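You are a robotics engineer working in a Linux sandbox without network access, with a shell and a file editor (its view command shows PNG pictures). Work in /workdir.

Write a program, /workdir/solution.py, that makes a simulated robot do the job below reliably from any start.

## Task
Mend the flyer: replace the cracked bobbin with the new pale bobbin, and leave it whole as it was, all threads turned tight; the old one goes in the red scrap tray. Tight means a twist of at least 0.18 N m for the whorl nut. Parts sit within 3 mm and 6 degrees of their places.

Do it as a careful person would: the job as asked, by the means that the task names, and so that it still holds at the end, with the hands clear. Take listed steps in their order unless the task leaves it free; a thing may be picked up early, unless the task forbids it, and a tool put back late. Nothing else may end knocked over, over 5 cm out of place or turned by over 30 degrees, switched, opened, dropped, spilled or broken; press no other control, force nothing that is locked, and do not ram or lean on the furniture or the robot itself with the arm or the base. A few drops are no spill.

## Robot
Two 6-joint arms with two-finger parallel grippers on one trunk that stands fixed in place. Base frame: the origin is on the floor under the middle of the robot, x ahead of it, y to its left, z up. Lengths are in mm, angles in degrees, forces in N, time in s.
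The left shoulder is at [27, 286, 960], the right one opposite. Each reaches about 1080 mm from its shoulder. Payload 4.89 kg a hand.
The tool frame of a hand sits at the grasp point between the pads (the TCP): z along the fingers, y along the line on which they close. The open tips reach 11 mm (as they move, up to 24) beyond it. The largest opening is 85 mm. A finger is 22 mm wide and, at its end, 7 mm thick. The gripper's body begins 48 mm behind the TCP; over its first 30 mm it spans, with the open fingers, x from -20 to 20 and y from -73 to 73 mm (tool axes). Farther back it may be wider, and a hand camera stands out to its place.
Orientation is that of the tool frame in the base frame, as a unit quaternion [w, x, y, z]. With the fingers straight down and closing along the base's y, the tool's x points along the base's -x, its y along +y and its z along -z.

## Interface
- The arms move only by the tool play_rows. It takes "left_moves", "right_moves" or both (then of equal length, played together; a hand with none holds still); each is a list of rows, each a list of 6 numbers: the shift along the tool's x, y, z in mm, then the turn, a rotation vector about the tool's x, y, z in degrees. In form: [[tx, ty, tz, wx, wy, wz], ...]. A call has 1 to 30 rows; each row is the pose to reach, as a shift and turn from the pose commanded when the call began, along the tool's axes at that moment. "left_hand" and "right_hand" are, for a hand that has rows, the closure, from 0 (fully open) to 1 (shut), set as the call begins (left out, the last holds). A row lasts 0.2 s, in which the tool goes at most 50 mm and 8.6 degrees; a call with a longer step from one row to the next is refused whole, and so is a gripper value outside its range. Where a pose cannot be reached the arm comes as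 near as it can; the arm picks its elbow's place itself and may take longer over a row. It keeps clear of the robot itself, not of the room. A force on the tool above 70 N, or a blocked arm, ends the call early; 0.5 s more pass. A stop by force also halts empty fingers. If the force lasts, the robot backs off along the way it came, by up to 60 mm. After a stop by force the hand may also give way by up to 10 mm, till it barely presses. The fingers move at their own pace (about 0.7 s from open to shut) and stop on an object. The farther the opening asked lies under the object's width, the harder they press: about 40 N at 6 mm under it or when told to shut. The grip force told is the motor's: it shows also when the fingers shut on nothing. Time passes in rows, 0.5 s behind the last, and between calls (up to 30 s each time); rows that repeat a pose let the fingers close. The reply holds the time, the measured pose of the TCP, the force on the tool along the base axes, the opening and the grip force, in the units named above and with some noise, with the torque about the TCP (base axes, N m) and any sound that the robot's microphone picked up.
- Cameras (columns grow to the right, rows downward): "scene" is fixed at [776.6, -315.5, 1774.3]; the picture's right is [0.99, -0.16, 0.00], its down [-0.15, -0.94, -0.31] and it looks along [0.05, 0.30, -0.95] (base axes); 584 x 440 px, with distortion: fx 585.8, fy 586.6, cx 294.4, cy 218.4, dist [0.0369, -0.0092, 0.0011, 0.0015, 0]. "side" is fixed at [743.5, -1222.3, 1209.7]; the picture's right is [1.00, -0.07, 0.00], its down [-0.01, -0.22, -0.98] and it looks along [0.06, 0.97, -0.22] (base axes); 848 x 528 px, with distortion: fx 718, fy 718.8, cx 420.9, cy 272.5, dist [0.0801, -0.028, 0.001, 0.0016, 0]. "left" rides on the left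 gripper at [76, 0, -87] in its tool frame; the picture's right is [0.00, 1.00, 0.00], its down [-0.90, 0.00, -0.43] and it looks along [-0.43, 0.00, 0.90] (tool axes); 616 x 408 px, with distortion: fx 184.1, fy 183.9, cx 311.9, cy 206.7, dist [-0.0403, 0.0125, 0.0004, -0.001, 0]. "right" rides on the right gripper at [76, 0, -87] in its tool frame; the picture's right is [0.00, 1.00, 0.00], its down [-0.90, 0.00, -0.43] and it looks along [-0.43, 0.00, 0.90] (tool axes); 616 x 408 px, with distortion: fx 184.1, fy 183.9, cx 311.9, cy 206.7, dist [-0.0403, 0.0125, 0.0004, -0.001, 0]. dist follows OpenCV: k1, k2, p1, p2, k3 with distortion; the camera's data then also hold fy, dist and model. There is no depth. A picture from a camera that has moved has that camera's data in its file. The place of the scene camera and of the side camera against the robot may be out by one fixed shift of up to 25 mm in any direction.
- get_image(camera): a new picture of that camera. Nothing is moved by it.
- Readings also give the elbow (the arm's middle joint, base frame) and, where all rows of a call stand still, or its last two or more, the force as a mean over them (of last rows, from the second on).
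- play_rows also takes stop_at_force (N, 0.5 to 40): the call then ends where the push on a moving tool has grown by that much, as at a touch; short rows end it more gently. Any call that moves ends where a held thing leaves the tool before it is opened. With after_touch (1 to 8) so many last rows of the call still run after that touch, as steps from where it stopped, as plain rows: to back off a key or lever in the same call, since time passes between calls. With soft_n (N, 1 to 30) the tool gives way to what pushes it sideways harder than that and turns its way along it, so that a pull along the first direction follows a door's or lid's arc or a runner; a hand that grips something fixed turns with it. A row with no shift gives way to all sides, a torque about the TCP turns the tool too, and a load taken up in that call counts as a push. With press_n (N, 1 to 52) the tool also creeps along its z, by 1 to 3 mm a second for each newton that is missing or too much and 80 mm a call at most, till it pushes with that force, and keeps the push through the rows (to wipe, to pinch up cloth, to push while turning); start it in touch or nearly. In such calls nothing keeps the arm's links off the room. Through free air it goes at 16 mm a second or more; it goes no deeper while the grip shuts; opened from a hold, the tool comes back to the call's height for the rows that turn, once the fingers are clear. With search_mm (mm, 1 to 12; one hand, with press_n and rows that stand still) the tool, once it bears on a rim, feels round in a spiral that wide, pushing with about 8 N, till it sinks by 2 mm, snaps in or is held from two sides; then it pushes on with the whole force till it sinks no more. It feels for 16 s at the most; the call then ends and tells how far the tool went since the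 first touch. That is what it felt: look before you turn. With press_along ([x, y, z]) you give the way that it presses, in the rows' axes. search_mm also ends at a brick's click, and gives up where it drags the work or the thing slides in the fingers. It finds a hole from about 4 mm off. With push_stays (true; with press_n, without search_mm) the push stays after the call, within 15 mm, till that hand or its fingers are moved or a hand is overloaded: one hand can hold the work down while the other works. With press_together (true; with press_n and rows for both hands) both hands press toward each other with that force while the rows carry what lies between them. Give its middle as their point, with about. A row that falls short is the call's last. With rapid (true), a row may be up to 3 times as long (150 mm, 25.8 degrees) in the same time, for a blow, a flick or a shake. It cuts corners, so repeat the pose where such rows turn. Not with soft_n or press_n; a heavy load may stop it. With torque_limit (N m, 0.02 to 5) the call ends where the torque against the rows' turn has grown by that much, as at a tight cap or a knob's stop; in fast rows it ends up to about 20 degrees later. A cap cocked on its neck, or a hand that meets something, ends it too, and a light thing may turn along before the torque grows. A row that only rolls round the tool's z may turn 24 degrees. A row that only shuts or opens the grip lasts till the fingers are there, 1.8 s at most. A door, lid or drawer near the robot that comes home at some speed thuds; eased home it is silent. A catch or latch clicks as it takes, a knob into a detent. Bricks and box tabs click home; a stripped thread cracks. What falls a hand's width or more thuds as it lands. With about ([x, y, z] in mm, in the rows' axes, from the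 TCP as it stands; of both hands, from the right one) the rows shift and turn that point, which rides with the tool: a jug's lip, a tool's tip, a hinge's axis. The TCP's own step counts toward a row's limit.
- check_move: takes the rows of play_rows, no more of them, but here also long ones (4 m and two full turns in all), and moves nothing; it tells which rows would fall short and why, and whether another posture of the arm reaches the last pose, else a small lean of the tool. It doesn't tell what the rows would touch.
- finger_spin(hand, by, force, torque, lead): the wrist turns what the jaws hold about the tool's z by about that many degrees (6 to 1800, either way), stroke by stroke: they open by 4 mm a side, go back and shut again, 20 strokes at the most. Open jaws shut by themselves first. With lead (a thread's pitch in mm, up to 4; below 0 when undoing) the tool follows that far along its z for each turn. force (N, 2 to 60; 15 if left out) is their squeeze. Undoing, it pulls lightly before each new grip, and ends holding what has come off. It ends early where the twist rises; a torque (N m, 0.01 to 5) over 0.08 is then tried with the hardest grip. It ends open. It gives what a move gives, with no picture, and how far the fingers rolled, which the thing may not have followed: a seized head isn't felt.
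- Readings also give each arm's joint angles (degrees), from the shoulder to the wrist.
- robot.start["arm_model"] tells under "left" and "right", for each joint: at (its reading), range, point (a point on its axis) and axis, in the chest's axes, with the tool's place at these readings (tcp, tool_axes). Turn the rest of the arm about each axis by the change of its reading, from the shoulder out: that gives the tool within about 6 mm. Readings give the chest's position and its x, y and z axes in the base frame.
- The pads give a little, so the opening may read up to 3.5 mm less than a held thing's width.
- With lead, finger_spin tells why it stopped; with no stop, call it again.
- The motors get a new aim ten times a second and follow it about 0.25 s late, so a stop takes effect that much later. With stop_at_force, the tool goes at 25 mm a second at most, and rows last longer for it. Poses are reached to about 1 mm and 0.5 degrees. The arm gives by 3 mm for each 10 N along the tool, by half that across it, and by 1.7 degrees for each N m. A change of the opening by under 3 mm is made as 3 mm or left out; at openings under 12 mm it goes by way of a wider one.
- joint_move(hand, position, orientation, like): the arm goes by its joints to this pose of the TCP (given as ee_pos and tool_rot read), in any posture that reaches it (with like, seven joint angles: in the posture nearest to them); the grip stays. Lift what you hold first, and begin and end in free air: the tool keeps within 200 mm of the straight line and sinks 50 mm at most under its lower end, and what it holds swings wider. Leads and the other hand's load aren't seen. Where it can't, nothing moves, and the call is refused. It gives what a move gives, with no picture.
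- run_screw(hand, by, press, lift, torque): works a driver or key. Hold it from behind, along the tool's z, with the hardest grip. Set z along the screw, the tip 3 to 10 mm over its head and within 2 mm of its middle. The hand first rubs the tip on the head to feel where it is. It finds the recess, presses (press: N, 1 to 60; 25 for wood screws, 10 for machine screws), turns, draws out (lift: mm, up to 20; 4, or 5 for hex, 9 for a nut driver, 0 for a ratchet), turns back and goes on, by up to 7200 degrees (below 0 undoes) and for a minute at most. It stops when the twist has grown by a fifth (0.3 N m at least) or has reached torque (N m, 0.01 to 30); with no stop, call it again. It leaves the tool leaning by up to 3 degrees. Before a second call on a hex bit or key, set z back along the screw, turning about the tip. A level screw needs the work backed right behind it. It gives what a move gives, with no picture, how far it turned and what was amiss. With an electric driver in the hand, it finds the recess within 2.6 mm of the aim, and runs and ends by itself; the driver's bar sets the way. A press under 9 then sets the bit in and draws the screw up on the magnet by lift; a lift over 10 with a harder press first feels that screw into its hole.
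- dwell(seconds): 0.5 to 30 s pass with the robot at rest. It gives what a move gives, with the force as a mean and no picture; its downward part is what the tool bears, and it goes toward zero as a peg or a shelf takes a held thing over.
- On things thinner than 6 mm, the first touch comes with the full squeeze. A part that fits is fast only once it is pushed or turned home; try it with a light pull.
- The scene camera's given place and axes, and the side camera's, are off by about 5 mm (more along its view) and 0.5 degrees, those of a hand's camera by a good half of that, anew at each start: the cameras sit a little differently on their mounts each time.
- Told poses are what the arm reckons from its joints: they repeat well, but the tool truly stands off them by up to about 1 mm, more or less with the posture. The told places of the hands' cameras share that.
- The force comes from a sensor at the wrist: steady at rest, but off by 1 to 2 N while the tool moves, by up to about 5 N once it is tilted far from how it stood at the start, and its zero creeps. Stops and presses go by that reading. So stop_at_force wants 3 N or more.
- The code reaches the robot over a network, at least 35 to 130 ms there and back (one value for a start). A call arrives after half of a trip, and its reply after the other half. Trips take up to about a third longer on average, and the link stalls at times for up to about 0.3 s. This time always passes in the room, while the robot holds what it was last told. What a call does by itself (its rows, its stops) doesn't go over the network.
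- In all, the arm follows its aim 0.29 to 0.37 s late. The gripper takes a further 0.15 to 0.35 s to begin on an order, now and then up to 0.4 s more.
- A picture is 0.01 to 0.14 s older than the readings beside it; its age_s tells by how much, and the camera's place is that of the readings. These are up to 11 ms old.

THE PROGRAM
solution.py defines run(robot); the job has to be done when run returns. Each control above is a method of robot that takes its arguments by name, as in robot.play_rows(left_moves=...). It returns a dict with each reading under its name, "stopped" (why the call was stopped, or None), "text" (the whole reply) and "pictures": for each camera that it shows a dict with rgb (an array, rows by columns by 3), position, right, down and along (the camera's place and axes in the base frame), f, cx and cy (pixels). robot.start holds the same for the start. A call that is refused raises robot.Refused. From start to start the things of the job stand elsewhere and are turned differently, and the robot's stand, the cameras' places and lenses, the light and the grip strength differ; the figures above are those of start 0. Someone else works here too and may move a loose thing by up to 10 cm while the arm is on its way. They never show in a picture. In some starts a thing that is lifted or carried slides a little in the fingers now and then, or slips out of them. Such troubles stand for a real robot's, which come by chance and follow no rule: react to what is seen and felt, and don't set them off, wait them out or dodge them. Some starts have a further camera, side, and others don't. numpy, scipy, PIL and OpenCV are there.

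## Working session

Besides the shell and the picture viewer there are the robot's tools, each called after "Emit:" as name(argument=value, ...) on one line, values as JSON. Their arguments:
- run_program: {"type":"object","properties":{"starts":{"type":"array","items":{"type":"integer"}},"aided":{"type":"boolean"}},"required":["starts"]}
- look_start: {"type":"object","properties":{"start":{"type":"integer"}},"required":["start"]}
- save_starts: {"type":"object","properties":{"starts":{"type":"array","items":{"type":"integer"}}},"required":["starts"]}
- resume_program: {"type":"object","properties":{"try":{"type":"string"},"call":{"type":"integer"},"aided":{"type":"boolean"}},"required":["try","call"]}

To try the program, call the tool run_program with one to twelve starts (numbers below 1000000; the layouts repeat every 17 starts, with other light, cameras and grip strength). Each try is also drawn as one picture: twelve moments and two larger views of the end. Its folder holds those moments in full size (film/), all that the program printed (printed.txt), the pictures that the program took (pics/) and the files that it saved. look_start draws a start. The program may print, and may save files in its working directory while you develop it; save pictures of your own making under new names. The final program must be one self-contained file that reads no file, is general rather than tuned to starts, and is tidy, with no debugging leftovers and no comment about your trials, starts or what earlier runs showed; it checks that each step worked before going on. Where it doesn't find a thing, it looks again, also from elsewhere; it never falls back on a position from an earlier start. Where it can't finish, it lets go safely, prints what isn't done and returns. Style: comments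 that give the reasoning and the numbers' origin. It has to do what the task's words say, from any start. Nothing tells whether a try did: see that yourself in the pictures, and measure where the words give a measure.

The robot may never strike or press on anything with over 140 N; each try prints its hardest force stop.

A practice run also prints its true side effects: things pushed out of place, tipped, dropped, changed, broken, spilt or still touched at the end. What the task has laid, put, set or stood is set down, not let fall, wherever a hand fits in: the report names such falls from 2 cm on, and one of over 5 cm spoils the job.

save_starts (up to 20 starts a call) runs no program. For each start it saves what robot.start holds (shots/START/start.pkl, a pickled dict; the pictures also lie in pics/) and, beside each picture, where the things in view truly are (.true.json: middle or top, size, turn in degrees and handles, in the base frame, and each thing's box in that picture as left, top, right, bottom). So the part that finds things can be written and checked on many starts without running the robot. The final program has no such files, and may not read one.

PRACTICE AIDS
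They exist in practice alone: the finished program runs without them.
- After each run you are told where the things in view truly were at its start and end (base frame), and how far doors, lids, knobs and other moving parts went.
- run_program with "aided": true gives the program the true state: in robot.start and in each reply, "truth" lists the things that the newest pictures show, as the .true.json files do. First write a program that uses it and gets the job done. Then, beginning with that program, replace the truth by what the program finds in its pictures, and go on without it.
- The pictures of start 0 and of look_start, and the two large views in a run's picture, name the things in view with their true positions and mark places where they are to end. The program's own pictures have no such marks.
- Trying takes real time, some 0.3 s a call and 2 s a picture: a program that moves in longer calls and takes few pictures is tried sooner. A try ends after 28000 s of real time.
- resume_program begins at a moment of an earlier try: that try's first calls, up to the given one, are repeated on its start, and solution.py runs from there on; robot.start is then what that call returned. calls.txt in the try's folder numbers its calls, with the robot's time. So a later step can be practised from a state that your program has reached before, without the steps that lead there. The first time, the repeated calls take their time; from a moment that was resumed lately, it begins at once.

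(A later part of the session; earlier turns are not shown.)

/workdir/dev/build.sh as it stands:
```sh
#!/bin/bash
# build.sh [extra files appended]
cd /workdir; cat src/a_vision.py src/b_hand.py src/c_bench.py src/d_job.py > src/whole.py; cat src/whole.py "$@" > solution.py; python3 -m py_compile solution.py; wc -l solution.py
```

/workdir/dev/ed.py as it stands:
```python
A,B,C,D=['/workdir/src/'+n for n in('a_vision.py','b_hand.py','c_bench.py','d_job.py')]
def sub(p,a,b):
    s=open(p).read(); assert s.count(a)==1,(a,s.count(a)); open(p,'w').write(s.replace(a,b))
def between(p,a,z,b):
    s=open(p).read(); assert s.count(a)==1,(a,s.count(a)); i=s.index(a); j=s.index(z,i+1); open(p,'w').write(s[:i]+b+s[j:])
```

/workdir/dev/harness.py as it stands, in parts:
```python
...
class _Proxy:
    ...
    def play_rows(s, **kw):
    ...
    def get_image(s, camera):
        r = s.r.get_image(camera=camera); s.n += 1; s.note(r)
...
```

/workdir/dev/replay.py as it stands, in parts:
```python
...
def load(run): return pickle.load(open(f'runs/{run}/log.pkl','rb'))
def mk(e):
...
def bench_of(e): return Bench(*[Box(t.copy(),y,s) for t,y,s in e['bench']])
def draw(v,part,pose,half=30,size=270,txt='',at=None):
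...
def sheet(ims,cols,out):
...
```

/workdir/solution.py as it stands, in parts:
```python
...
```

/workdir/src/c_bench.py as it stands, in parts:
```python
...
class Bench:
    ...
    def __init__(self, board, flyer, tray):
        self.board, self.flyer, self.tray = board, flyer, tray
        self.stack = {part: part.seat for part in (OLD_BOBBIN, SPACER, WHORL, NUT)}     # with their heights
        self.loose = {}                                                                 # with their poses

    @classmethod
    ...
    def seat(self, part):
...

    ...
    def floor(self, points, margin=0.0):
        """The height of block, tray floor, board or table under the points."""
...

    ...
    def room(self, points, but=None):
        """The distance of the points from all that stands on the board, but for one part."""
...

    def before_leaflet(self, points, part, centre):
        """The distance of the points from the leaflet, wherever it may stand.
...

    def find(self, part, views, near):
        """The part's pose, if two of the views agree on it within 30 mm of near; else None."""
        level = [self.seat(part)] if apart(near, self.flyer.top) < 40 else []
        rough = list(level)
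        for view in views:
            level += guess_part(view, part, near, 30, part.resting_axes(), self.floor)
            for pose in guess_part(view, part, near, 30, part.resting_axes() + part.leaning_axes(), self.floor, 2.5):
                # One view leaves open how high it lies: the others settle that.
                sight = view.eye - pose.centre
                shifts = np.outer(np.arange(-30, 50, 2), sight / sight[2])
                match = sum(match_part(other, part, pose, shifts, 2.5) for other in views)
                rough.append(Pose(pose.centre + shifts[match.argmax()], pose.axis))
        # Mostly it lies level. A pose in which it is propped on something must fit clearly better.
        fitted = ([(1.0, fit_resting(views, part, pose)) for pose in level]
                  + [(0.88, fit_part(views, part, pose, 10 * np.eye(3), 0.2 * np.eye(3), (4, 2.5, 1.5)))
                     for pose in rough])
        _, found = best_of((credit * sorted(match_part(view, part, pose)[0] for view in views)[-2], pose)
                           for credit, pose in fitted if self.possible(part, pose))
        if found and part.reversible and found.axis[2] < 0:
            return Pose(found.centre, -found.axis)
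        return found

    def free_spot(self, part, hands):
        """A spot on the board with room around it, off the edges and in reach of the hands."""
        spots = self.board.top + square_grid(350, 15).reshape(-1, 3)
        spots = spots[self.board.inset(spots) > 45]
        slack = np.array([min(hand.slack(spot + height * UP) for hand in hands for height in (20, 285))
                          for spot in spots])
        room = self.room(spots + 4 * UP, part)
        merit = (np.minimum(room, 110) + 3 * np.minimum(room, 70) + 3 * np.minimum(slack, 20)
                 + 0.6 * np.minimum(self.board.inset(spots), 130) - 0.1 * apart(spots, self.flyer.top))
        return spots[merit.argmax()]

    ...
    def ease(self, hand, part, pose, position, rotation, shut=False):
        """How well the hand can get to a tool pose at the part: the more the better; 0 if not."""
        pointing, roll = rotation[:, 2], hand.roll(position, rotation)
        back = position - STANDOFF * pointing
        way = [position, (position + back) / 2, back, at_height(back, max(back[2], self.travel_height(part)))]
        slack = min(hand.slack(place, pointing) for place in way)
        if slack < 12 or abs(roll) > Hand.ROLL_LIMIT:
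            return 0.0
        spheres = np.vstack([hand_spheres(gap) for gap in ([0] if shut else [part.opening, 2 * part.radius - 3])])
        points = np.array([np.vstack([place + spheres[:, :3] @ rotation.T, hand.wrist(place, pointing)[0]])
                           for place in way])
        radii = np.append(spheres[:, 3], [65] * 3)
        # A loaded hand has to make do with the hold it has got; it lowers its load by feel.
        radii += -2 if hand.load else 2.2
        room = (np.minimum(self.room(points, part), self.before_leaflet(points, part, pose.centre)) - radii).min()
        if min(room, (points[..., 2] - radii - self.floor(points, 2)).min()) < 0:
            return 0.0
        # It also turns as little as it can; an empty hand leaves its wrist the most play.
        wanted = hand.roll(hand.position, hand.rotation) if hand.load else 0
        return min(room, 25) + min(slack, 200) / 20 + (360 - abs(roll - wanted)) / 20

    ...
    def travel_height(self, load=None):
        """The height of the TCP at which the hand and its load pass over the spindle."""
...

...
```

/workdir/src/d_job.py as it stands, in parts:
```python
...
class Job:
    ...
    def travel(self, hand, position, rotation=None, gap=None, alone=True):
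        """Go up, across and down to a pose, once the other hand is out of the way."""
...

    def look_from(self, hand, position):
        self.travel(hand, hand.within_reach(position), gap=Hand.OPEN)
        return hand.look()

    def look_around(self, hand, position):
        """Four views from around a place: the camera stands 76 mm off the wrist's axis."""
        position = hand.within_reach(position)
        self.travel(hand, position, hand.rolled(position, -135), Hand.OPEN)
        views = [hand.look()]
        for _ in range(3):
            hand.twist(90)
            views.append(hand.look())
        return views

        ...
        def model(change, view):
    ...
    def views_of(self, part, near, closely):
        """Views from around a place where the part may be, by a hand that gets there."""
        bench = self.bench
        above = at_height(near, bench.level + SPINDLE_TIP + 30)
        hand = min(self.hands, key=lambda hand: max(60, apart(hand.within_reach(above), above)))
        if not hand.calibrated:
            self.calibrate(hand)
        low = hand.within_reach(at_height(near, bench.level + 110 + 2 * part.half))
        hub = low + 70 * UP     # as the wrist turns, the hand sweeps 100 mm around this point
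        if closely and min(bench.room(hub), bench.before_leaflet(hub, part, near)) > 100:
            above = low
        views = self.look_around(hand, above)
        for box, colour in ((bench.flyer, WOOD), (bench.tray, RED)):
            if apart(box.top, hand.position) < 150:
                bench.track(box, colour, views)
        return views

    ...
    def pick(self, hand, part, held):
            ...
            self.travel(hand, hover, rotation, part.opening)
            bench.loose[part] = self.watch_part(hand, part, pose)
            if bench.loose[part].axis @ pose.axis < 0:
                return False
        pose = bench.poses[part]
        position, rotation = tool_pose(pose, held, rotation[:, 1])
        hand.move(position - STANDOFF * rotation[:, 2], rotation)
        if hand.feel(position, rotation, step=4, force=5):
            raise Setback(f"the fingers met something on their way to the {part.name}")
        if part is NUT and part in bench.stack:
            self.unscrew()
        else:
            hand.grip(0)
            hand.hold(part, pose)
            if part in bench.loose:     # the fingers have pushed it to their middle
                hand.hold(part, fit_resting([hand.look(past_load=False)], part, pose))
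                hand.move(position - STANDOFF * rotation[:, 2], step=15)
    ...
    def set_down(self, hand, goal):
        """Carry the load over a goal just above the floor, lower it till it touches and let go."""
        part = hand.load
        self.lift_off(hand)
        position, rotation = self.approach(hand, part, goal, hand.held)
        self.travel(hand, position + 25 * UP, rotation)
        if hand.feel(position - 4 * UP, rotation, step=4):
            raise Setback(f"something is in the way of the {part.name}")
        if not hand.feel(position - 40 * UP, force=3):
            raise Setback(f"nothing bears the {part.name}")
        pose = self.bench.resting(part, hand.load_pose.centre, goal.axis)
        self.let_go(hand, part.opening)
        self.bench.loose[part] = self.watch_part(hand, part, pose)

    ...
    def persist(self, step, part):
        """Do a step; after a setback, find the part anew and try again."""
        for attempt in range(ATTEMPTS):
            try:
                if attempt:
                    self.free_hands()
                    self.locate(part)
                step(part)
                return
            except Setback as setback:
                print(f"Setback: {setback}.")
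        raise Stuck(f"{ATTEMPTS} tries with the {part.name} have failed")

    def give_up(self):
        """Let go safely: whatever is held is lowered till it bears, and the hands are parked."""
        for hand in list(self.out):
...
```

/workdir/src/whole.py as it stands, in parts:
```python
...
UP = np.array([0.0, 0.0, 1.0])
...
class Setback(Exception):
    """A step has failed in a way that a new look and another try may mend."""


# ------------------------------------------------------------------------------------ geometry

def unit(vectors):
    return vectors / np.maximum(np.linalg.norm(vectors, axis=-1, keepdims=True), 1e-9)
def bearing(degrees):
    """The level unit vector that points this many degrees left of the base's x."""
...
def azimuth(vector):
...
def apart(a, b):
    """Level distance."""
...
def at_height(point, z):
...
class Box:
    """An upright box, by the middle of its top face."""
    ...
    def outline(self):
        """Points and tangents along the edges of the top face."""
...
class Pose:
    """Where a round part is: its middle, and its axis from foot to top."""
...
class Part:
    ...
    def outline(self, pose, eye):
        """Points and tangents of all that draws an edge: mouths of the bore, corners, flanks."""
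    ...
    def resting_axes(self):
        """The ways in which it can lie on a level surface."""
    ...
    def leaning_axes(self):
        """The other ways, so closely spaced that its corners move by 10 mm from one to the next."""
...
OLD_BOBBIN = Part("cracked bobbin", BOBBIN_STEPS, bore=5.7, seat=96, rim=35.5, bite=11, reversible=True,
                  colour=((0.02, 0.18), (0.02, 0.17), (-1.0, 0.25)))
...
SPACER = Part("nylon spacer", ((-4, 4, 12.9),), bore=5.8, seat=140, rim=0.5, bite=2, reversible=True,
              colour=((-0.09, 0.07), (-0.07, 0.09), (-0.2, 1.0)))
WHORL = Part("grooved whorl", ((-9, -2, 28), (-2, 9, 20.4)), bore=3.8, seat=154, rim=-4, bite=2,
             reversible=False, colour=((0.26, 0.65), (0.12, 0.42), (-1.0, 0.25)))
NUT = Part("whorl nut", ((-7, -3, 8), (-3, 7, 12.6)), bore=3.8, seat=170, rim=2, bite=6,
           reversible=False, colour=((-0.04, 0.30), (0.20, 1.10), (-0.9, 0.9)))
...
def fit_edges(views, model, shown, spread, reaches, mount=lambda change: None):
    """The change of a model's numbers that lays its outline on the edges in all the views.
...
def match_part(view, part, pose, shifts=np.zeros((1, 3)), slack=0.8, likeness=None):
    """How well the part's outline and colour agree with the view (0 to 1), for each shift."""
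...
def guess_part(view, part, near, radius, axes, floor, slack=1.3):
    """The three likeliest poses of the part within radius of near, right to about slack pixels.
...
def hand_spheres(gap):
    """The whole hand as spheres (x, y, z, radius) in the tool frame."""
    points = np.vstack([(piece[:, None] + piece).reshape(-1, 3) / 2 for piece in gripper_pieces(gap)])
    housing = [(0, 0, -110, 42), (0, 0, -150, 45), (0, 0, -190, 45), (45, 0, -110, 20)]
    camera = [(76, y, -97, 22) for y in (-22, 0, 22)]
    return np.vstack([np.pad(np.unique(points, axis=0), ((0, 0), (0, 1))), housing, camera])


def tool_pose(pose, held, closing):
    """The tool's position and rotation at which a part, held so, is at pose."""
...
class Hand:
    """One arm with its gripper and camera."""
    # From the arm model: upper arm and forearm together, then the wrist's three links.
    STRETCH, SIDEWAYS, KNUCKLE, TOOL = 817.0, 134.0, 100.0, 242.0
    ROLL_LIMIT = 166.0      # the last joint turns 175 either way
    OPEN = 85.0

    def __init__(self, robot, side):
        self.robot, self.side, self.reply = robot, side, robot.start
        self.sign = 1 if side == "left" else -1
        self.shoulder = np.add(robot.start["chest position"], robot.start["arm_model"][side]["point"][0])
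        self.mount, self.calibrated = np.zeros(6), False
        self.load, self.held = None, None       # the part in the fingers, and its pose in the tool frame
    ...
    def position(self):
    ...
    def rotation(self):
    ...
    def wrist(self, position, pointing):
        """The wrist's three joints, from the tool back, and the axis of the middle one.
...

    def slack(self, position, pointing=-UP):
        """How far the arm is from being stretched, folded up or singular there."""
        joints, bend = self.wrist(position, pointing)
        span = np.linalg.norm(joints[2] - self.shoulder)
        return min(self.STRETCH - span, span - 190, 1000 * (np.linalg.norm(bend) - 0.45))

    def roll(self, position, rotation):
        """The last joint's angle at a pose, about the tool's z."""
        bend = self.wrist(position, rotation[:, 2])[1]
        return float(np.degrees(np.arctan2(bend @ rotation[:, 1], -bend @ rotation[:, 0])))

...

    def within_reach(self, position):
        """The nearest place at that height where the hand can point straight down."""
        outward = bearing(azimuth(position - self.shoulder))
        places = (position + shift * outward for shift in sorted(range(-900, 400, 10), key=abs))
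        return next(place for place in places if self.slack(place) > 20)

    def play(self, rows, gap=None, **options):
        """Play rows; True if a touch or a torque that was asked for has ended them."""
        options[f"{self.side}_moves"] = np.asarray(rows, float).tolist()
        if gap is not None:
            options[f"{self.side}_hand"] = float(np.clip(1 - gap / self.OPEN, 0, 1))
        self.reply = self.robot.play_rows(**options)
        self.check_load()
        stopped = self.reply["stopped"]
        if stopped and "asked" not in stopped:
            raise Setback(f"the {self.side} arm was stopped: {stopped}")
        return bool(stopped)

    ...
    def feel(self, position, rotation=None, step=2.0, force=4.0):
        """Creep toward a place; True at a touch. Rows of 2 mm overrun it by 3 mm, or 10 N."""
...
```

```bash
cd /workdir && c(){ sed -n $2p runs/012_start$1/out.txt | grep -v '^NOTE\|^STOP' | sed -E 's/ +/ /g' | cut -c1-230; echo; }; c 17 160,186; c 22 410,420; c 24 283,303; c 25 545,560
```

```text
 . 161 t311.6 l move<travel<pick n1 p[768.7, -44.9, 984.9] F[0.5, 0.0, -0.5] M0.0 gap85.3/0.2 j-135.2 
 . 162 t316.0 l move<travel<pick n18 p[585.8, 296.0, 986.5] F[1.2, 2.8, -0.5] M-0.25 gap40.8/0.1 j-44.5 
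 . 163 t317.6 l move<travel<pick n4 p[585.9, 294.9, 819.4] F[1.1, 3.2, -0.1] M-0.26 gap40.8/0.0 j-44.0 
[163-164 t317.6] watch_part[left,whorl nut,Pose([614.4 274. 760.9],[-0.8 0.6 0. ])] -> Pose([614.6 274.7 760.9],[-0.77 0.64 0. ]) truth [614.0, 275.0, 761.0] 90
 . 165 t319.4 l move<pick<rearrange n1 p[587.3, 296.9, 818.1] F[0.6, 2.5, -0.1] M-0.2 gap40.8/0.1 j-47.0 
 . 166 t322.5 l move<feel<pick n12 p[604.2, 283.9, 779.5] F[1.2, 3.5, 0.2] M-0.27 gap40.8/0.1 j-45.3 
 . 167 t323.9 l grip<pick<rearrange n1 p[604.2, 284.0, 779.6] F[1.2, 3.2, 0.3] M-0.27 gap26.5/29.8 j-45.3 
 . 169 t325.4 l move<pick<rearrange n3 p[588.3, 296.7, 818.3] F[1.6, 3.1, -1.0] M-0.28 gap26.5/30.3 j-47.4 
[147-169 t325.4] pick[left,whorl nut,Pose([-1.7 0. 22.6],[ 0.87 0. -0.5 ])] -> True truth [599.0, 288.0, 800.0] 90 held Pose([-4. -0.2 23.8],[ 0.87 -0.04 -0.5 ]) at [600. 286.8 799.6]
[169-169 t325.4] free_spot[whorl nut,[right,left]] -> [649.22 105.67 748.3 ] truth [599.0, 288.0, 800.0] 90
 . 170 t327.3 l move<travel<set_down n4 p[588.1, 296.9, 985.5] F[1.5, 3.4, -0.8] M-0.29 gap26.5/29.6 j-47.4 
 . 171 t332.1 l move<travel<set_down n20 p[629.8, 108.7, 985.4] F[-0.2, 4.6, 0.4] M-0.55 gap26.5/30.5 j-149.1 
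 . 172 t333.0 l move<travel<set_down n1 p[631.6, 99.0, 985.4] F[-0.4, 4.5, 0.8] M-0.55 gap26.5/30.1 j-153.9 
 . 173 t334.6 l move<travel<set_down n4 p[631.8, 100.8, 804.8] F[1.0, 4.2, 1.0] M-0.46 gap26.5/29.7 j-154.6 
 . 174 t336.9 l move<feel<set_down n8 p[632.1, 100.1, 776.5] F[-0.1, 4.5, 1.2] M-0.54 gap26.5/29.5 j-154.5 
 . 175 t339.4 l move<feel<set_down n18 p[633.1, 99.9, 787.0] F[-0.2, 3.6, 0.3] M-0.44 gap26.5/29.7 j-154.4 stopped in row 6 (left hand): the arm was blocked (forearm o the left forearm leant on something, up to 79 N hardest press 
Setback: the left arm was stopped: stopped in row 6 (left hand): the arm was blocked (forearm on something outside); the commanded pose is now the measured one.
[175-175 t339.4] free_spot[whorl nut,[right,left]] -> [649.22 105.67 748.3 ] truth [651.0, 105.0, 774.0] 2
 . 176 t341.5 l move<travel<set_down n5 p[633.5, 100.2, 985.7] F[0.4, 4.5, 0.5] M-0.53 gap26.5/29.9 j-154.4 hardest press of base, trunk or arm so far: 78 N stops so far: 1
 . 177 t342.4 l move<travel<set_down n1 p[631.3, 99.6, 985.3] F[1.1, 4.7, 0.9] M-0.53 gap26.5/29.6 j-154.5 hardest press of base, trunk or arm so far: 78 N stops so far: 1
 . 178 t344.1 l move<travel<set_down n4 p[630.4, 99.9, 805.6] F[0.6, 4.4, 0.3] M-0.5 gap26.5/29.7 j-154.1 hardest press of base, trunk or arm so far: 78 N stops so far: 1
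 . 179 t346.5 l move<feel<set_down n8 p[631.3, 100.4, 776.3] F[0.6, 4.3, 0.6] M-0.47 gap26.5/29.6 j-154.1 hardest press of base, trunk or arm so far: 78 N stops so far: 1
 . 180 t349.2 l move<feel<set_down n18 p[632.4, 100.5, 784.3] F[0.3, 3.9, 0.4] M-0.46 gap26.5/29.5 j-154.1 stopped in row 7 (left hand): the arm was blocked (forearm o the left forearm leant on something, up to 79 N hardest press 
Setback: the left arm was stopped: stopped in row 7 (left hand): the arm was blocked (forearm on something outside); the commanded pose is now the measured one.
[180-180 t349.2] free_spot[whorl nut,[right,left]] -> [649.22 105.67 748.3 ] truth [650.0, 106.0, 771.0] 3

 . 387 t751.2 l <genexpr><twist<look_around n4 p[889.0, 183.7, 954.3] F[-0.1, -1.0, -1.1] M0.0 gap85.2/0.1 j44.5 
 . 389 t752.7 l <genexpr><twist<look_around n4 p[889.4, 183.6, 954.7] F[-1.0, -1.3, -1.1] M0.02 gap85.2/0.1 j-45.5 
 . 391 t754.4 l <genexpr><twist<look_around n4 p[889.4, 183.3, 954.6] F[-1.1, -0.6, -0.9] M0.01 gap85.2/0.1 j-135.5 
[392-392 t754.4] track[Box([840.1 166.6 776.1],149.8)] -> True 
[392-392 t754.4] find[nylon spacer,[],[1157.88 106.84 744.1 ]] -> None truth [817.0, 173.0, 888.0] 0
 . 393 t764.4 l move<travel<look_around n1 p[888.4, 183.5, 985.1] F[-0.8, -1.3, -1.8] M0.0 gap85.2/0.1 j-135.4 
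 . 394 t769.3 l move<travel<look_around n20 p[921.8, 267.0, 986.3] F[-1.3, -1.1, -1.3] M-0.02 gap85.2/0.1 j23.7 
 . 395 t772.4 l move<travel<look_around n14 p[938.3, 314.9, 985.1] F[-0.3, -1.5, -0.9] M-0.01 gap85.2/0.1 j114.1 left hand out of reach, approached as far as the arm can: row 12 (row 12: joint 3 at its end (1 is at the shoulder); 
Setback: the left arm fell short of [945. 326. 985.].
 . 396 t773.2 l grip<let_go<free_hands n1 p[938.2, 314.9, 985.1] F[-0.2, -1.4, -0.6] M-0.01 gap85.2/0.1 j113.9 

 . 310 t677.8 r <genexpr><twist<look_around n4 p[907.8, -230.6, 955.3] F[0.0, -0.4, 0.6] M0.03 gap85.0/0.1 j-44.8 
 . 312 t679.4 r <genexpr><twist<look_around n4 p[907.7, -230.8, 955.1] F[0.2, -0.1, 0.6] M0.0 gap85.0/0.1 j45.2 
 . 314 t680.9 r <genexpr><twist<look_around n4 p[907.6, -230.9, 955.1] F[-0.1, -0.5, 0.9] M0.03 gap85.0/0.0 j135.1 
[315-315 t680.9] track[Box([ 856.6 -238.6 778.2],133.2)] -> True 
 . 316 t694.9 r move<travel<look_around n1 p[907.6, -230.6, 984.7] F[-0.1, -0.3, 0.2] M0.01 gap85.0/0.0 j135.0 
 . 317 t699.7 r move<travel<look_around n20 p[886.8, -132.0, 985.5] F[0.3, -0.3, 0.7] M0.04 gap85.0/0.0 j-23.8 
 . 318 t703.0 r move<travel<look_around n14 p[871.4, -70.7, 985.5] F[-0.1, -0.8, 0.5] M0.01 gap85.0/0.0 j-124.6 right hand out of reach, approached as far as the arm can: row 13 (row 13: joint 3 at its end (1 is at the shoulder); 
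 . 319 t704.2 r move<travel<look_around n3 p[872.0, -62.5, 876.6] F[-0.1, -0.2, 0.7] M0.03 gap85.0/0.0 j-135.2 
 . 321 t705.8 r <genexpr><twist<look_around n4 p[872.0, -62.3, 876.1] F[0.2, 0.0, 0.4] M0.02 gap85.0/0.0 j-44.9 
 . 323 t707.4 r <genexpr><twist<look_around n4 p[871.7, -62.3, 875.8] F[0.0, 0.1, 0.6] M0.04 gap85.0/0.0 j45.2 
 . 325 t709.1 r <genexpr><twist<look_around n4 p[872.2, -62.3, 876.1] F[-0.1, -0.6, 0.3] M0.03 gap85.0/0.1 j135.1 
[326-326 t709.1] find[grooved whorl,[],[954.59 -26.64 768.2 ]] -> None truth [178.0, 341.0, 9.0] 0
STUCK the grooved whorl is nowhere to be seen
 . 327 t725.5 r grip<let_go<free_hands n1 p[872.2, -62.3, 876.1] F[0.0, -0.8, 0.4] M0.04 gap85.0/0.1 j134.9 
 . 328 t726.8 r move<let_go<free_hands n3 p[872.4, -62.3, 920.8] F[0.2, 0.4, 0.3] M0.01 gap85.0/0.1 j134.9 
[328-328 t726.8] free_spot[nylon spacer,[right]] -> [519.78 111.86 748.2 ] truth [668.0, -153.0, 888.0] 0
[328-328 t726.8] plan[nylon spacer,1,[right],60] -> [right,Pose([ 0. 0. 22.1],[ 0. 0. -1.]),Pose([519.8 111.9 762.2],[0. 0. 1.])] truth [668.0, -153.0, 888.0] 0
 . 329 t728.5 r move<travel<pick n2 p[871.4, -63.2, 975.7] F[-0.3, -0.1, 0.5] M0.04 gap85.0/0.1 j134.9 right hand out of reach, approached as far as the arm can: row 2 (row 2: joint 3 at its end (1 is at the shoulder); short by 10
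Setback: the right arm fell short of [872. -62. 985.].

[512-512 t991.9] track[Box([572. -3.1 776.5],8.8)] -> True 
[512-512 t991.9] find[whorl nut,[],[570.56 -6.1 783.5 ]] -> None truth [262.0, 197.0, 753.0] 90
 . 513 t1003.4 r move<travel<look_around n1 p[570.2, -6.4, 985.6] F[0.9, -0.2, -0.4] M-0.02 gap85.1/0.0 j134.8 
 . 514 t1008.3 r move<travel<look_around n20 p[401.1, 105.6, 984.8] F[0.7, -0.1, -0.5] M-0.02 gap85.1/0.0 j-10.8 
 . 515 t1012.4 r move<travel<look_around n17 p[257.5, 200.6, 984.7] F[0.3, -0.7, -0.8] M-0.01 gap85.1/0.0 j-134.9 
 . 516 t1013.8 r move<travel<look_around n3 p[256.0, 200.7, 872.8] F[0.0, -0.4, 0.1] M-0.01 gap85.1/0.1 j-135.0 
 . 518 t1015.5 r <genexpr><twist<look_around n4 p[256.1, 200.3, 872.5] F[0.2, -0.1, -0.4] M-0.02 gap85.1/0.0 j-44.8 
 . 520 t1017.1 r <genexpr><twist<look_around n4 p[256.3, 200.4, 872.7] F[-0.4, -0.1, -0.2] M-0.02 gap85.1/0.0 j45.1 
 . 522 t1018.4 r <genexpr><twist<look_around n4 p[256.4, 200.4, 872.7] F[0.3, -0.5, 0.1] M-0.01 gap85.1/0.1 j66.7 right hand out of reach, approached as far as the arm can: row 2 (row 2: the arm would meet the other arm; short by 
[523-523 t1018.4] find[whorl nut,[],[256.56 199.9 747.5 ]] -> Pose([261.9 197.9 753.1],[0.3 0.95 0. ]) truth [262.0, 197.0, 753.0] 90
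[468-523 t1018.4] locate[whorl nut] -> None truth [262.0, 197.0, 753.0] 90
[523-523 t1018.4] free_spot[whorl nut,[right,left]] -> [509.56 161.9 748.5 ] truth [262.0, 197.0, 753.0] 90
[523-523 t1018.4] plan[whorl nut,1,[right,left]] -> [right,Pose([ 7.7 0. 22.6],[-0.87 0. -0.5 ]),Pose([509.6 161.9 765.5],[0. 0. 1.])] truth [262.0, 197.0, 753.0] 90
 . 524 t1034.8 r move<travel<pick n3 p[256.4, 200.4, 872.7] F[0.1, -0.2, -0.2] M-0.01 gap85.1/0.0 j66.6 right hand out of reach, approached as far as the arm can: row 1 (row 1: the arm would meet the other arm; short by 38.0 mm an
```

```bash
cd /workdir && dev/build.sh >/dev/null; python3 - <<'E'
import sys; sys.path[:0]=['dev']
from replay import *
L=load('012_start17')
e=[x for x in L if x['n']==168][0]; b=bench_of(e)
print({k:(v.get('centre') or v.get('top')) for k,v in e['truth'].items()})
class R: pass
R.start=pickle.load(open('shots/0/start.pkl','rb'))
h=Hand(R,'left'); held=Pose(np.array([-4,-.2,23.8]),unit(np.array([.87,-.04,-.5])))
goal=Pose(np.array([649.2,105.7,755]),UP)
for c in range(0,360,15):
    p,Rm=tool_pose(goal,held,bearing(c))
    if abs(h.roll(p,Rm)-154)<10 or abs(h.roll(p,Rm)+154)<10:
        j=h.wrist(p,Rm[:,2])[0]; print(c,p,Rm[:,2],h.roll(p,Rm)); print(j,b.room(j),j[:,2]-b.floor(j))
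E
cat runs/012_start17/printed.txt | head -5; ls runs/012_start17 | head -20
```

```text
{'spinning flyer': [764.0, -49.0, 836.0], 'pale bobbin': [856.0, 84.0, 788.0], 'nylon spacer': [769.0, -45.0, 888.0], 'grooved whorl': [769.0, -44.0, 902.0], 'whorl nut': [615.0, 275.0, 761.0], 'cracked bobbin': [769.0, -44.0, 844.0], 'red scrap tray': [953.0, -111.0, 752.0], 'blue work board': [753.0, 31.0, 744.0], 'scrap tray': [953.0, -111.0, 763.0], 'flyer leaflet': [1071.0, 182.0, 873.0]}
225 [635.45 118.31 770.31] [ 0.63 -0.6  -0.5 ] -154.2059563229739
[[483.69 263.28 890.8 ]
 [423.42 266.45 811.06]
 [430.47 400.27 811.06]] [355.67 391.27 479.55] [150.5   70.76  70.76]
285 [631.4  100.09 770.31] [ 0.83  0.24 -0.5 ] 154.2721400168901
[[429.98  41.15 890.8 ]
 [374.59  74.43 814.48]
 [443.61 189.29 814.48]] [283.12 322.89 324.1 ] [150.5   74.18  66.18]
calls.txt
film
film.png
log.pkl
out.txt
pics
printed.txt
solution.py
```

```bash
cd /workdir && grep -n 'cracked\|met something' runs/012_start23/out.txt | sed -E 's/ +/ /g; s/Pose\(//g' | cut -c1-220 | head -24; grep -B3 'met something' runs/012_start23/out.txt | grep '^   \.' | sed -E 's/ +/ /g' | cut -c1-150 | head -6; grep 'track' runs/012_start23/out.txt | tail -30 | cut -d' ' -f3- | sort | uniq -c | sort -rn | head -4
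```

```text
247:[228-228 t438.7] plan[cracked bobbin,1,[right,left],60] -> [right,[12.1 0. 42.1],[-0.34 0. -0.94]),[ 984.9 -217.4 803.1],[0. 0. 1.])] truth [823.0, -107.0, 844.0] 0
253:[228-233 t449.1] pick[right,cracked bobbin,[12.1 0. 42.1],[-0.34 0. -0.94])] -> True truth [823.0, -106.0, 844.0] 0 held [11.6 -0.6 41.8],[-0.34 0. -0.94]) at [ 822.5 -106.6 845.1]
257:FORCED DROP cracked bobbin [ 853. -127. 1031.]
259:Setback: the cracked bobbin is not in the fingers.
269:[249-249 t473.1] find[cracked bobbin,[],[ 822.47 -106.61 777.1 ]] -> None truth [941.0, -208.0, 785.0] 80
272:[252-252 t494.1] news[cracked bobbin] -> [[ 937.67 -206.16 793.1 ],[ 863.67 -118.16 817.1 ]] truth [941.0, -208.0, 785.0] 80
281:[262-262 t507.3] find[cracked bobbin,[],[ 937.67 -206.16 793.1 ]] -> [ 940.2 -206.6 785.7],[-0.57 0.8 0.19]) truth [941.0, -208.0, 785.0] 80
282:[239-262 t507.3] locate[cracked bobbin] -> None truth [941.0, -208.0, 785.0] 80
286:[265-265 t531.5] plan[cracked bobbin,1,[right,left],60] -> None truth [941.0, -208.0, 785.0] 80
287:[265-265 t531.5] free_spot[cracked bobbin,[right,left]] -> [539.67 18.84 749.1 ] truth [941.0, -208.0, 785.0] 80
288:[265-265 t531.5] plan[cracked bobbin,1,[right,left]] -> None truth [941.0, -208.0, 785.0] 80
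289:[265-265 t531.5] plan[cracked bobbin,1,[right,left]] -> None truth [941.0, -208.0, 785.0] 80
290:[265-265 t531.5] plan[cracked bobbin,16,[right,left]] -> None truth [941.0, -208.0, 785.0] 80
291:[265-265 t531.5] plan[cracked bobbin,16,[right,left]] -> None truth [941.0, -208.0, 785.0] 80
299:[265-272 t549.7] drag_clear[cracked bobbin] -> None truth [956.0, -205.0, 784.0] 81
308:[282-282 t561.6] find[cracked bobbin,[],[ 955.8 -215.3 862. ]] -> [ 956.7 -204.1 781.1],[-0.69 0.72 0. ]) truth [956.0, -205.0, 784.0] 81
309:[272-282 t561.6] locate[cracked bobbin] -> None truth [956.0, -205.0, 784.0] 81
310:[265-282 t561.6] rearrange[cracked bobbin] -> None truth [956.0, -205.0, 784.0] 81
311:[282-282 t561.6] plan[cracked bobbin,1,[right,left],60] -> None truth [956.0, -205.0, 784.0] 81
312:[282-282 t561.6] free_spot[cracked bobbin,[right,left]] -> [539.67 18.84 749.1 ] truth [956.0, -205.0, 784.0] 81
313:[282-282 t561.6] plan[cracked bobbin,1,[right,left]] -> None truth [956.0, -205.0, 784.0] 81
314:[282-282 t561.6] plan[cracked bobbin,1,[right,left]] -> None truth [956.0, -205.0, 784.0] 81
315:[282-282 t561.6] plan[cracked bobbin,16,[right,left]] -> None truth [956.0, -205.0, 784.0] 81
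316:[282-282 t561.6] plan[cracked bobbin,16,[right,left]] -> [right,[-30.7 0. -1.7],[0.87 0. 0.5 ]),[539.7 18.8 787.1],[1. 0. 0.])] truth [956.0, -205.0, 784.0] 81
 . 306 t639.7 r move<pick<fetch n1 p[920.6, -170.1, 843.1] F[0.9, -0.8, 2.1] M0.02 gap72.0/0.1 j-125.7 
 . 307 t642.6 r move<feel<pick n12 p[928.5, -178.0, 811.3] F[-0.2, -1.1, 2.4] M0.11 gap72.0/0.1 j-126.4 stopped in row 11 (right hand): the force on t
 . 326 t685.5 r move<pick<fetch n1 p[920.0, -170.4, 842.7] F[0.2, -1.0, 1.5] M0.06 gap72.0/0.1 j-126.2 
 . 327 t688.4 r move<feel<pick n12 p[928.5, -178.5, 810.6] F[-0.3, -1.0, 2.2] M0.1 gap72.0/0.0 j-126.5 stopped in row 12 (right hand): the force on th
 . 346 t730.3 r move<pick<fetch n1 p[920.9, -170.3, 844.0] F[-0.1, -0.8, 1.8] M0.05 gap72.0/0.1 j-125.1 
 . 347 t733.2 r move<feel<pick n12 p[928.6, -178.2, 810.9] F[0.1, -1.4, 2.8] M0.08 gap72.0/0.0 j-126.3 stopped in row 11 (right hand): the force on th
      2 track[Box([ 988.7 -215.3  779.1],135.9)] -> True 
      2 track[Box([ 822.1 -106.1  777.1],144.4)] -> True 
      2 track[Box([ 822.1 -105.8  777.1],144.5)] -> True 
      1 track[Box([ 988.9 -215.5  779.1],135.9)] -> True 
```

```bash
cd /workdir && sed -n 316,360p runs/012_start23/out.txt | grep -v '^   \.' | sed -E 's/ +/ /g; s/Pose\(//g' | cut -c1-200 | head -20; python3 - <<'E'
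import sys; sys.path[:0]=['dev']
from replay import *
L=load('012_start23')
es=[x for x in L if 272<x['n']<=325]
pose=Pose(np.array([956.,-205,784]),unit(np.array([-.69,.72,.16])))
sheet([draw(mk(e),OLD_BOBBIN,pose,half=70,size=330,txt=str(e['n'])) for e in es[:8]],4,'/tmp/a.png')
E
```

```text
[282-282 t561.6] plan[cracked bobbin,16,[right,left]] -> [right,[-30.7 0. -1.7],[0.87 0. 0.5 ]),[539.7 18.8 787.1],[1. 0. 0.])] truth [956.0, -205.0, 784.0] 81
Setback: the cracked bobbin is not where it was.
[299-299 t605.8] track[Box([ 822. -105.8 777.1],144.4)] -> True 
[299-299 t605.8] track[Box([ 988.9 -215.5 779.1],135.9)] -> True 
[299-299 t605.8] find[cracked bobbin,[],[ 944.2 -192.3 873. ]] -> [ 955.4 -203.8 784.9],[-0.71 0.69 0.16]) truth [956.0, -205.0, 784.0] 81
[289-299 t605.8] locate[cracked bobbin] -> None truth [956.0, -205.0, 784.0] 81
[302-302 t632.0] track[Box([ 985.7 -218. 779.1],136.0)] -> True 
[302-302 t632.0] plan[cracked bobbin,1,[right,left],60] -> [right,[24.7 0. 26.4],[-0.87 0. -0.5 ]),[ 985.7 -218. 803.1],[0. 0. 1.])] truth [956.0, -205.0, 784.0] 81
[304-305 t638.0] watch_part[right,cracked bobbin,[ 955.4 -203.8 784.9],[-0.71 0.69 0.16])] -> [ 955.1 -203.6 784.9],[-0.71 0.68 0.16]) truth [956.0, -205.0, 784.0] 81
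Setback: the fingers met something on their way to the cracked bobbin.
[319-319 t654.2] track[Box([ 822.3 -105.8 777.1],144.5)] -> True 
[319-319 t654.2] track[Box([ 988.7 -215.3 779.1],135.9)] -> True 
[319-319 t654.2] find[cracked bobbin,[],[ 916.8 -167. 853.3]] -> [ 955.3 -203.7 785. ],[-0.7 0.69 0.17]) truth [956.0, -205.0, 784.0] 81
[309-319 t654.2] locate[cracked bobbin] -> None truth [956.0, -205.0, 784.0] 81
[322-322 t677.6] track[Box([ 985.7 -217.7 779.1],136.0)] -> True 
[322-322 t677.6] plan[cracked bobbin,1,[right,left],60] -> [right,[24.7 0. 26.4],[-0.87 0. -0.5 ]),[ 985.7 -217.7 803.1],[0. 0. 1.])] truth [956.0, -205.0, 784.0] 81
```

View /tmp/a.png

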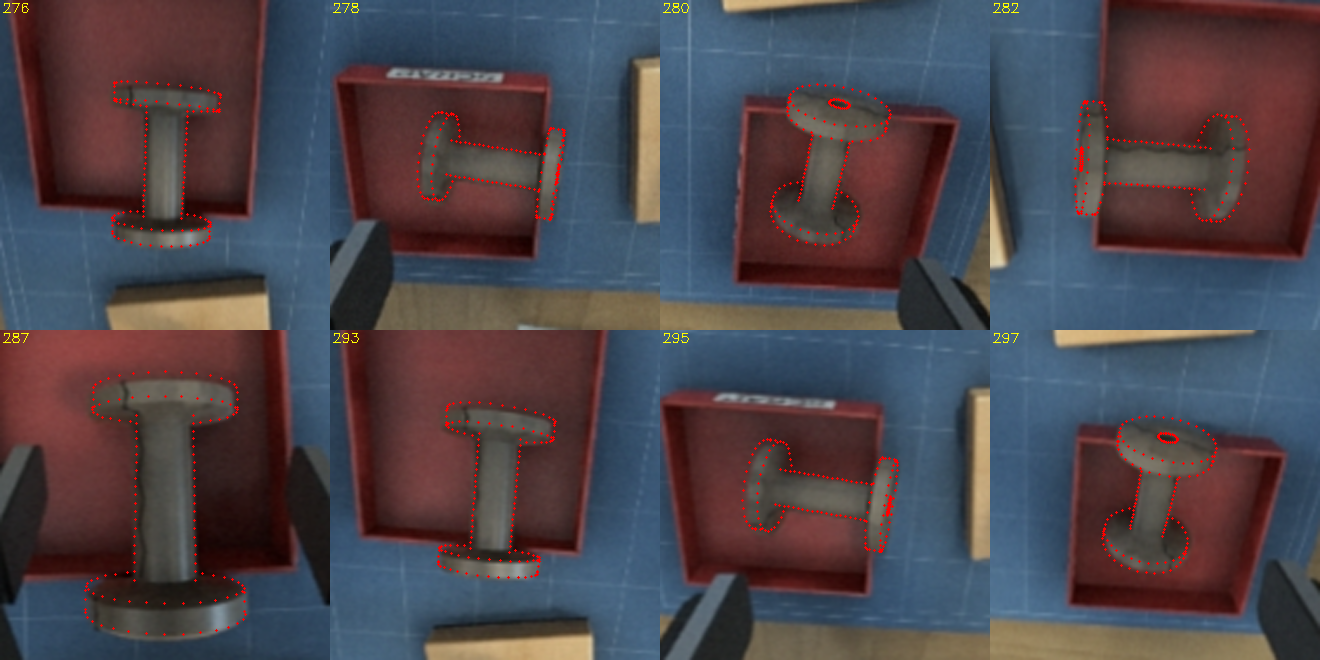

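```bash
cd /workdir && grep '^   \. 30[5-9] ' runs/012_start23/out.txt | cut -c1-330; python3 - <<'E'
import sys; sys.path[:0]=['dev']
from replay import *
L=load('012_start23')
es=[x for x in L if 290<x['n']<=299]
for k,v in es[0]['truth'].items():
    if 'tray' in k or 'board' in k: print(v)
views=[mk(e) for e in es]; b=bench_of(es[-1])
def moved(c): return Box(b.tray.top+c[:3],b.tray.yaw+c[3],(128+c[4],128+c[5],30))
print(b.tray, moved(fit_edges(views,lambda c,v:moved(c).outline(),lambda c,v,p:np.ones(len(p)),np.array([10,10,10,5,10,10]),(3,2,1.5,1.5))))
E
```

```text
   . 306 t639.7 r move<pick<fetch n1 p[920.6, -170.1, 843.1] F[0.9, -0.8, 2.1] M0.02 gap72.0/0.1 j-125.7 
   . 307 t642.6 r move<feel<pick n12 p[928.5, -178.0, 811.3] F[-0.2, -1.1, 2.4] M0.11 gap72.0/0.1 j-126.4 stopped in row 11 (right hand): the force on the tool change
   . 308 t643.5 r grip<let_go<free_hands n1 p[928.6, -177.8, 811.5] F[-0.1, -0.8, 1.9] M0.09 gap72.0/0.0 j-126.4 
   . 309 t644.9 r move<let_go<free_hands n3 p[916.8, -167.0, 853.3] F[0.0, -1.4, 1.4] M0.07 gap72.0/0.0 j-125.5 
{'name': 'red scrap tray', 'top': [990.0, -219.0, 752.0], 'size': [120.0, 120.0], 'yaw': -134.0}
{'name': 'blue work board', 'centre': [781.0, -88.0, 744.0], 'size': [700.0, 340.0, 8.0], 'yaw': -44.0, 'tilt': 0, 'foot_top_z': [740.0, 748.0]}
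{'name': 'scrap tray', 'centre': [990.0, -219.0, 763.0], 'size': [130.0, 130.0, 30.0], 'yaw': -44.0, 'tilt': 0, 'foot_top_z': [748.0, 778.0]}
{'name': 'green work board', 'centre': [919.0, 43.0, 442.0], 'size': [850.0, 360.0, 44.0], 'yaw': -45.0, 'tilt': 0, 'foot_top_z': [420.0, 464.0]}
Box(top=array([ 986.65, -217.9 ,  779.1 ]), yaw=np.float64(135.99551951252835), size=(128.0, 128.0, 30.0)) Box(top=array([ 989.36, -217.86,  778.4 ]), yaw=np.float64(135.96089700369606), size=(np.float64(124.37332286103394), np.float64(124.39711409687008), 30))
```

```bash
cd /workdir && sed -n '303,312p' runs/012_start23/calls.txt; cat > solution.py <<'E'
def run(robot):
    def show(r): print(r['clock'], r['right_ee_pos'], r['right_tool_rot'], r['right_contact_force'], r['right_moment'], r['right_finger_gap'], r['stopped'])
    show(robot.start)
    show(robot.play_rows(right_moves=[[0,0,10,0,0,0],[0,0,20,0,0,0],[0,0,24,0,0,0]]))
    for d in range(9):
        show(robot.play_rows(right_moves=[[0,0,2,0,0,0]]*2))
    for c in ('right','scene','side'):
        try: robot.get_image(camera=c)
        except robot.Refused: pass
E
```

```text
303 628.0 s play_rows
304 632.0 s play_rows
305 632.1 s get_image
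306 636.5 s play_rows
307 638.0 s play_rows
308 638.1 s get_image
309 639.7 s play_rows
310 642.6 s play_rows
311 643.5 s play_rows
312 644.9 s play_rows
```

Emit:
resume_program(try="012_start23", call=308, aided=true)

```text
start 23: the program ran to its end; ended at 650 s after 13 calls; force stops 0; side effects: flyer base is still touched; flyer worn was dropped, not set down; picture: runs/015_start23/film.png
truly, at the start (base frame, mm): spinning flyer middle [819.0, -112.0, 836.0], turned -36.0 degrees; pale bobbin middle [770.0, 150.0, 788.0], turned 86.0 degrees; nylon spacer middle [822.0, -107.0, 888.0], turned -36.0 degrees; grooved whorl middle [822.0, -107.0, 902.0], turned -36.0 degrees; whorl nut middle [822.0, -107.0, 918.0], turned -36.0 degrees; cracked bobbin middle [822.0, -107.0, 844.0], turned -36.0 degrees; red scrap tray top [988.0, -218.0, 752.0], turned -134.0 degrees
truly, at the end (base frame, mm): spinning flyer middle [819.0, -112.0, 836.0], turned -36.0 degrees; pale bobbin middle [770.0, 150.0, 788.0], turned 86.0 degrees; nylon spacer middle [735.0, 33.0, 752.0], turned -13.0 degrees; grooved whorl middle [644.0, 108.0, 757.0], turned -5.0 degrees; whorl nut middle [660.0, -12.0, 755.0], turned 146.0 degrees; cracked bobbin middle [956.0, -205.0, 784.0], turned 52.0 degrees; red scrap tray top [990.0, -219.0, 752.0], turned -134.0 degrees; scrap tray middle [990.0, -219.0, 763.0], turned -44.0 degrees; blue work board middle [781.0, -88.0, 744.0], turned -44.0 degrees; flyer leaflet middle [1013.0, 165.0, 873.0], turned -52.0 degrees; green work board middle [919.0, 43.0, 442.0], turned -45.0 degrees
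638.1 [920.6, -170.3, 842.7] [0.066, 0.911, -0.372, 0.166] [0.5, -0.8, 2.1] [0.14, 0.14, 0.04] 72.0 None
639.5 [926.2, -175.9, 820.6] [0.066, 0.911, -0.372, 0.166] [0.2, -1.0, 2.2] [0.17, 0.11, 0.06] 72.0 None
640.7 [927.4, -176.3, 818.2] [0.066, 0.911, -0.372, 0.166] [-0.3, -1.7, 2.2] [0.25, 0.05, 0.09] 72.0 None
641.9 [927.2, -176.8, 816.5] [0.066, 0.911, -0.372, 0.166] [0.1, -0.8, 1.8] [0.11, 0.1, 0.04] 72.0 None
643.1 [927.8, -178.0, 814.4] [0.066, 0.911, -0.372, 0.166] [0.1, -0.8, 1.8] [0.15, 0.1, 0.05] 72.0 None
644.3 [928.7, -178.1, 812.5] [0.066, 0.911, -0.372, 0.166] [-0.3, -1.3, 1.8] [0.19, 0.04, 0.09] 72.0 None
645.4 [928.6, -179.0, 811.5] [0.066, 0.911, -0.372, 0.165] [-0.5, -0.9, 2.0] [0.17, 0.03, 0.1] 72.0 None
646.6 [929.0, -178.8, 811.2] [0.065, 0.912, -0.372, 0.164] [-2.6, -0.5, 5.7] [0.3, 0.09, 0.17] 72.0 None
647.8 [928.6, -178.5, 810.9] [0.064, 0.912, -0.372, 0.161] [-3.2, 0.6, 8.7] [0.39, 0.28, 0.13] 72.0 None
648.9 [928.9, -178.1, 810.7] [0.062, 0.912, -0.371, 0.161] [-5.8, 0.6, 11.1] [0.49, 0.26, 0.21] 72.0 None
650.1 [929.2, -178.0, 810.1] [0.061, 0.913, -0.37, 0.159] [-6.2, 1.2, 14.1] [0.61, 0.48, 0.23] 72.0 None
```

```bash
cd /workdir && python3 - <<'E'
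import sys; sys.path[:0]=['dev']
from ed import *
sub(A,'''    """A step has failed in a way that a new look and another try may mend."""
''','''    """A step has failed in a way that a new look and another try may mend."""


class Snag(Setback):
    """A hand has met something that it didn't reckon with."""
''')
sub(B,'''    housing = [(0, 0, -110, 42), (0, 0, -150, 45), (0, 0, -190, 45), (45, 0, -110, 20)]
''','''    housing = [(0, 0, -120, 45), (0, 0, -155, 45), (0, 0, -190, 45), (45, 0, -110, 20)]
    housing += [(*36 * bearing(angle)[:2], -86, 10) for angle in range(0, 360, 20)]
''')
sub(B,'''    # From the arm model: upper arm and forearm together, then the wrist's three links.
    STRETCH, SIDEWAYS, KNUCKLE, TOOL = 817.0, 134.0, 100.0, 242.0
''','''    # The lengths of the links, from the arm model.
    UPPER_ARM, FOREARM, SIDEWAYS, KNUCKLE, TOOL = 425.0, 392.0, 134.0, 100.0, 242.0
''')
between(B,'    def slack(self','    def roll(self','''    def arm_spheres(self, position, pointing):
        """Wrist and forearm as spheres (x, y, z, radius), with a good margin; the elbow is up."""
        joints, _ = self.wrist(position, pointing)
        span = np.linalg.norm(self.shoulder - joints[2])
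        back = (self.shoulder - joints[2]) / span
        cos = (self.FOREARM ** 2 + span ** 2 - self.UPPER_ARM ** 2) / (2 * self.FOREARM * span)
        forearm = cos * back + np.sqrt(1 - cos ** 2) * unit(UP - back[2] * back)
        return np.array([(*point, 85) for point in [*joints, *(joints[2] + np.outer([90, 180], forearm))]])

    def slack(self, position, pointing=-UP):
        """How far the arm is there from being stretched, folded up, singular or at the other's shoulder."""
        joints, bend = self.wrist(position, pointing)
        span = np.linalg.norm(joints[2] - self.shoulder)
        return min(self.UPPER_ARM + self.FOREARM - span, span - 190, 1000 * (np.linalg.norm(bend) - 0.45),
                   apart([position, joints[0]], self.shoulder * (1, -1, 1)).min() - 350)

''')
between(B,'    def within_reach(self','    def play(self','''    def within_reach(self, position, ceiling):
        """The nearest place at that height where the hand can point straight down and rise to ceiling."""
        outward = bearing(azimuth(position - self.shoulder))
        places = (position + shift * outward for shift in sorted(range(-900, 400, 10), key=abs))
        return next(place for place in places
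                    if min(self.slack(place), self.slack(at_height(place, ceiling))) > 15)

''')
sub(B,'''            raise Setback(f"the {self.side} arm was stopped: {stopped}")''','''            raise Snag(f"the {self.side} arm was stopped: {stopped}")''')
sub(C,'''        self.stack = {part: part.seat for part in (OLD_BOBBIN, SPACER, WHORL, NUT)}     # with their heights
        self.loose = {}                                                                 # with their poses
''','''        # The heights of the parts on the spindle, and the poses of the others.
        self.stack, self.loose = {part: part.seat for part in (OLD_BOBBIN, SPACER, WHORL, NUT)}, {}
        self.snags = []     # where a hand was as it met something
''')
between(C,'    def find(self, part, views, near):','        # Mostly it lies level.','''    def find(self, part, views, near):
        """The part's pose, if two of the views agree on it within 30 mm of near; else None."""
        def best_along(pose, line, rises):
            shifts = np.outer(rises, line / line[2])
            match = sum(match_part(view, part, pose, shifts, 2.5) for view in views)
            return Pose(pose.centre + shifts[match.argmax()], pose.axis)

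        level, rough, floors = [], [], [self.floor]
        if apart(near, self.flyer.top) < 40:        # it may hang on the spindle, or lie on the stack
            rough += [self.seat(part), best_along(self.seat(part), UP, range(0, 110, 2))]
            level += rough
            floors += [lambda _, top=self.level + height + other.half: top
                       for other, height in self.stack.items()]
        for view in views:
            for floor in floors:
                level += guess_part(view, part, near, 30, part.resting_axes(), floor)
            # One view leaves open how high a propped part lies: the others settle that.
            rough += [best_along(pose, view.eye - pose.centre, range(-30, 50, 2)) for pose in guess_part(
                view, part, near, 30, part.resting_axes() + part.leaning_axes(), self.floor, 2.5)]
''')
sub(C,'''        room = self.room(spots + 4 * UP, part)
''','''        room = np.min([self.room(spots + 4 * UP, part)] + [apart(spots, snag) for snag in self.snags], axis=0)
''')
between(C,'        spheres = np.vstack([hand_spheres(gap)','        # It also turns as little','''        gaps = [0] if shut else [part.opening, 2 * part.radius - 3]
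        shape = np.vstack([hand_spheres(gap) for gap in gaps])
        spheres = np.vstack([np.column_stack([place + shape[:, :3] @ rotation.T, shape[:, 3]]) for place in way]
                            + [hand.arm_spheres(place, pointing) for place in way])
        # A loaded hand has to make do with the hold it has got; it lowers its load by feel.
        points, radii = spheres[:, :3], spheres[:, 3] + (-2 if hand.load else 2.2)
        room = min(np.minimum(self.room(points, part), self.before_leaflet(points, part, pose.centre)) - radii)
        room -= 4 * sum(apart(snag, position) < 30 for snag in self.snags)
        if min(room, (points[:, 2] - radii - self.floor(points, 2)).min()) < 0:
            return 0.0
''')
sub(D,'''    def look_from(self, hand, position):
        self.travel(hand, hand.within_reach(position), gap=Hand.OPEN)
''','''    def viewpoint(self, hand, position):
        return hand.within_reach(position, self.bench.travel_height() if self.bench else position[2])

    def look_from(self, hand, position):
        self.travel(hand, self.viewpoint(hand, position), gap=Hand.OPEN)
''')
sub(D,'        position = hand.within_reach(position)\n','        position = self.viewpoint(hand, position)\n')
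sub(D,'apart(hand.within_reach(above), above)','apart(self.viewpoint(hand, above), above)')
sub(D,'low = hand.within_reach(at_height(','low = self.viewpoint(hand, at_height(')
sub(D,'raise Setback(f"the fingers met something on','raise Snag(f"the fingers met something on')
sub(D,'raise Setback(f"something is in the way','raise Snag(f"something is in the way')
sub(D,'''                print(f"Setback: {setback}.")
''','''                print(f"Setback: {setback}.")
                place = self.out[-1].position
                if isinstance(setback, Snag) and apart(place, self.bench.flyer.top) > 45:
                    self.bench.snags.append(place)      # at the spindle there is no other way to try
''')
E
dev/build.sh; python3 - <<'E'
import sys; sys.path[:0]=['dev']
from replay import *
import glob,json
for s in range(17):
    class R: pass
    R.start=pickle.load(open(f'shots/{s}/start.pkl','rb'))
    T={}
    for f in glob.glob(f'shots/{s}/pics/*.true.json'):
        t=json.load(open(f)); T.update({x['name']:x for x in (t['things'] if isinstance(t,dict) else t)})
    n=np.array(T['whorl nut']['centre']); tr=np.array(T['red scrap tray']['top']); pb=np.array(T['pale bobbin']['centre'])
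    hs=[Hand(R,x) for x in ('left','right')]
    print(s,[[round(h.slack(at_height(p,z))) for p,z in ((n,985),(n,1030),(tr,1030),(pb,1030))] for h in hs])
E
```

```text
1474 solution.py
0 [[34, 18, -164, 1], [77, 59, -75, -72]]
1 [[85, 67, -126, 272], [93, 75, -32, 1]]
2 [[222, 200, -82, 224], [182, 162, -13, 29]]
3 [[17, 1, -220, 47], [74, 57, -118, -66]]
4 [[-101, -115, -303, 9], [201, 233, 304, 261]]
5 [[58, 41, -133, 264], [-90, -104, -123, -89]]
6 [[-42, -57, -248, 98], [56, 39, -79, -42]]
7 [[44, 27, -157, 159], [204, 183, 46, 116]]
8 [[206, 185, -104, 288], [211, 189, 32, 12]]
9 [[63, 46, -230, 160], [154, 134, -33, 40]]
10 [[27, 11, -186, 230], [151, 131, 9, 105]]
11 [[107, 89, -178, 175], [127, 108, -42, -46]]
12 [[144, 125, -164, 139], [206, 185, -13, 23]]
13 [[132, 113, -126, 207], [-32, -47, -96, -112]]
14 [[94, 76, -101, 261], [84, 66, 0, 11]]
15 [[-6, -22, -172, 132], [59, 42, -12, 24]]
16 [[96, 78, -197, 232], [90, 72, -99, -42]]
```

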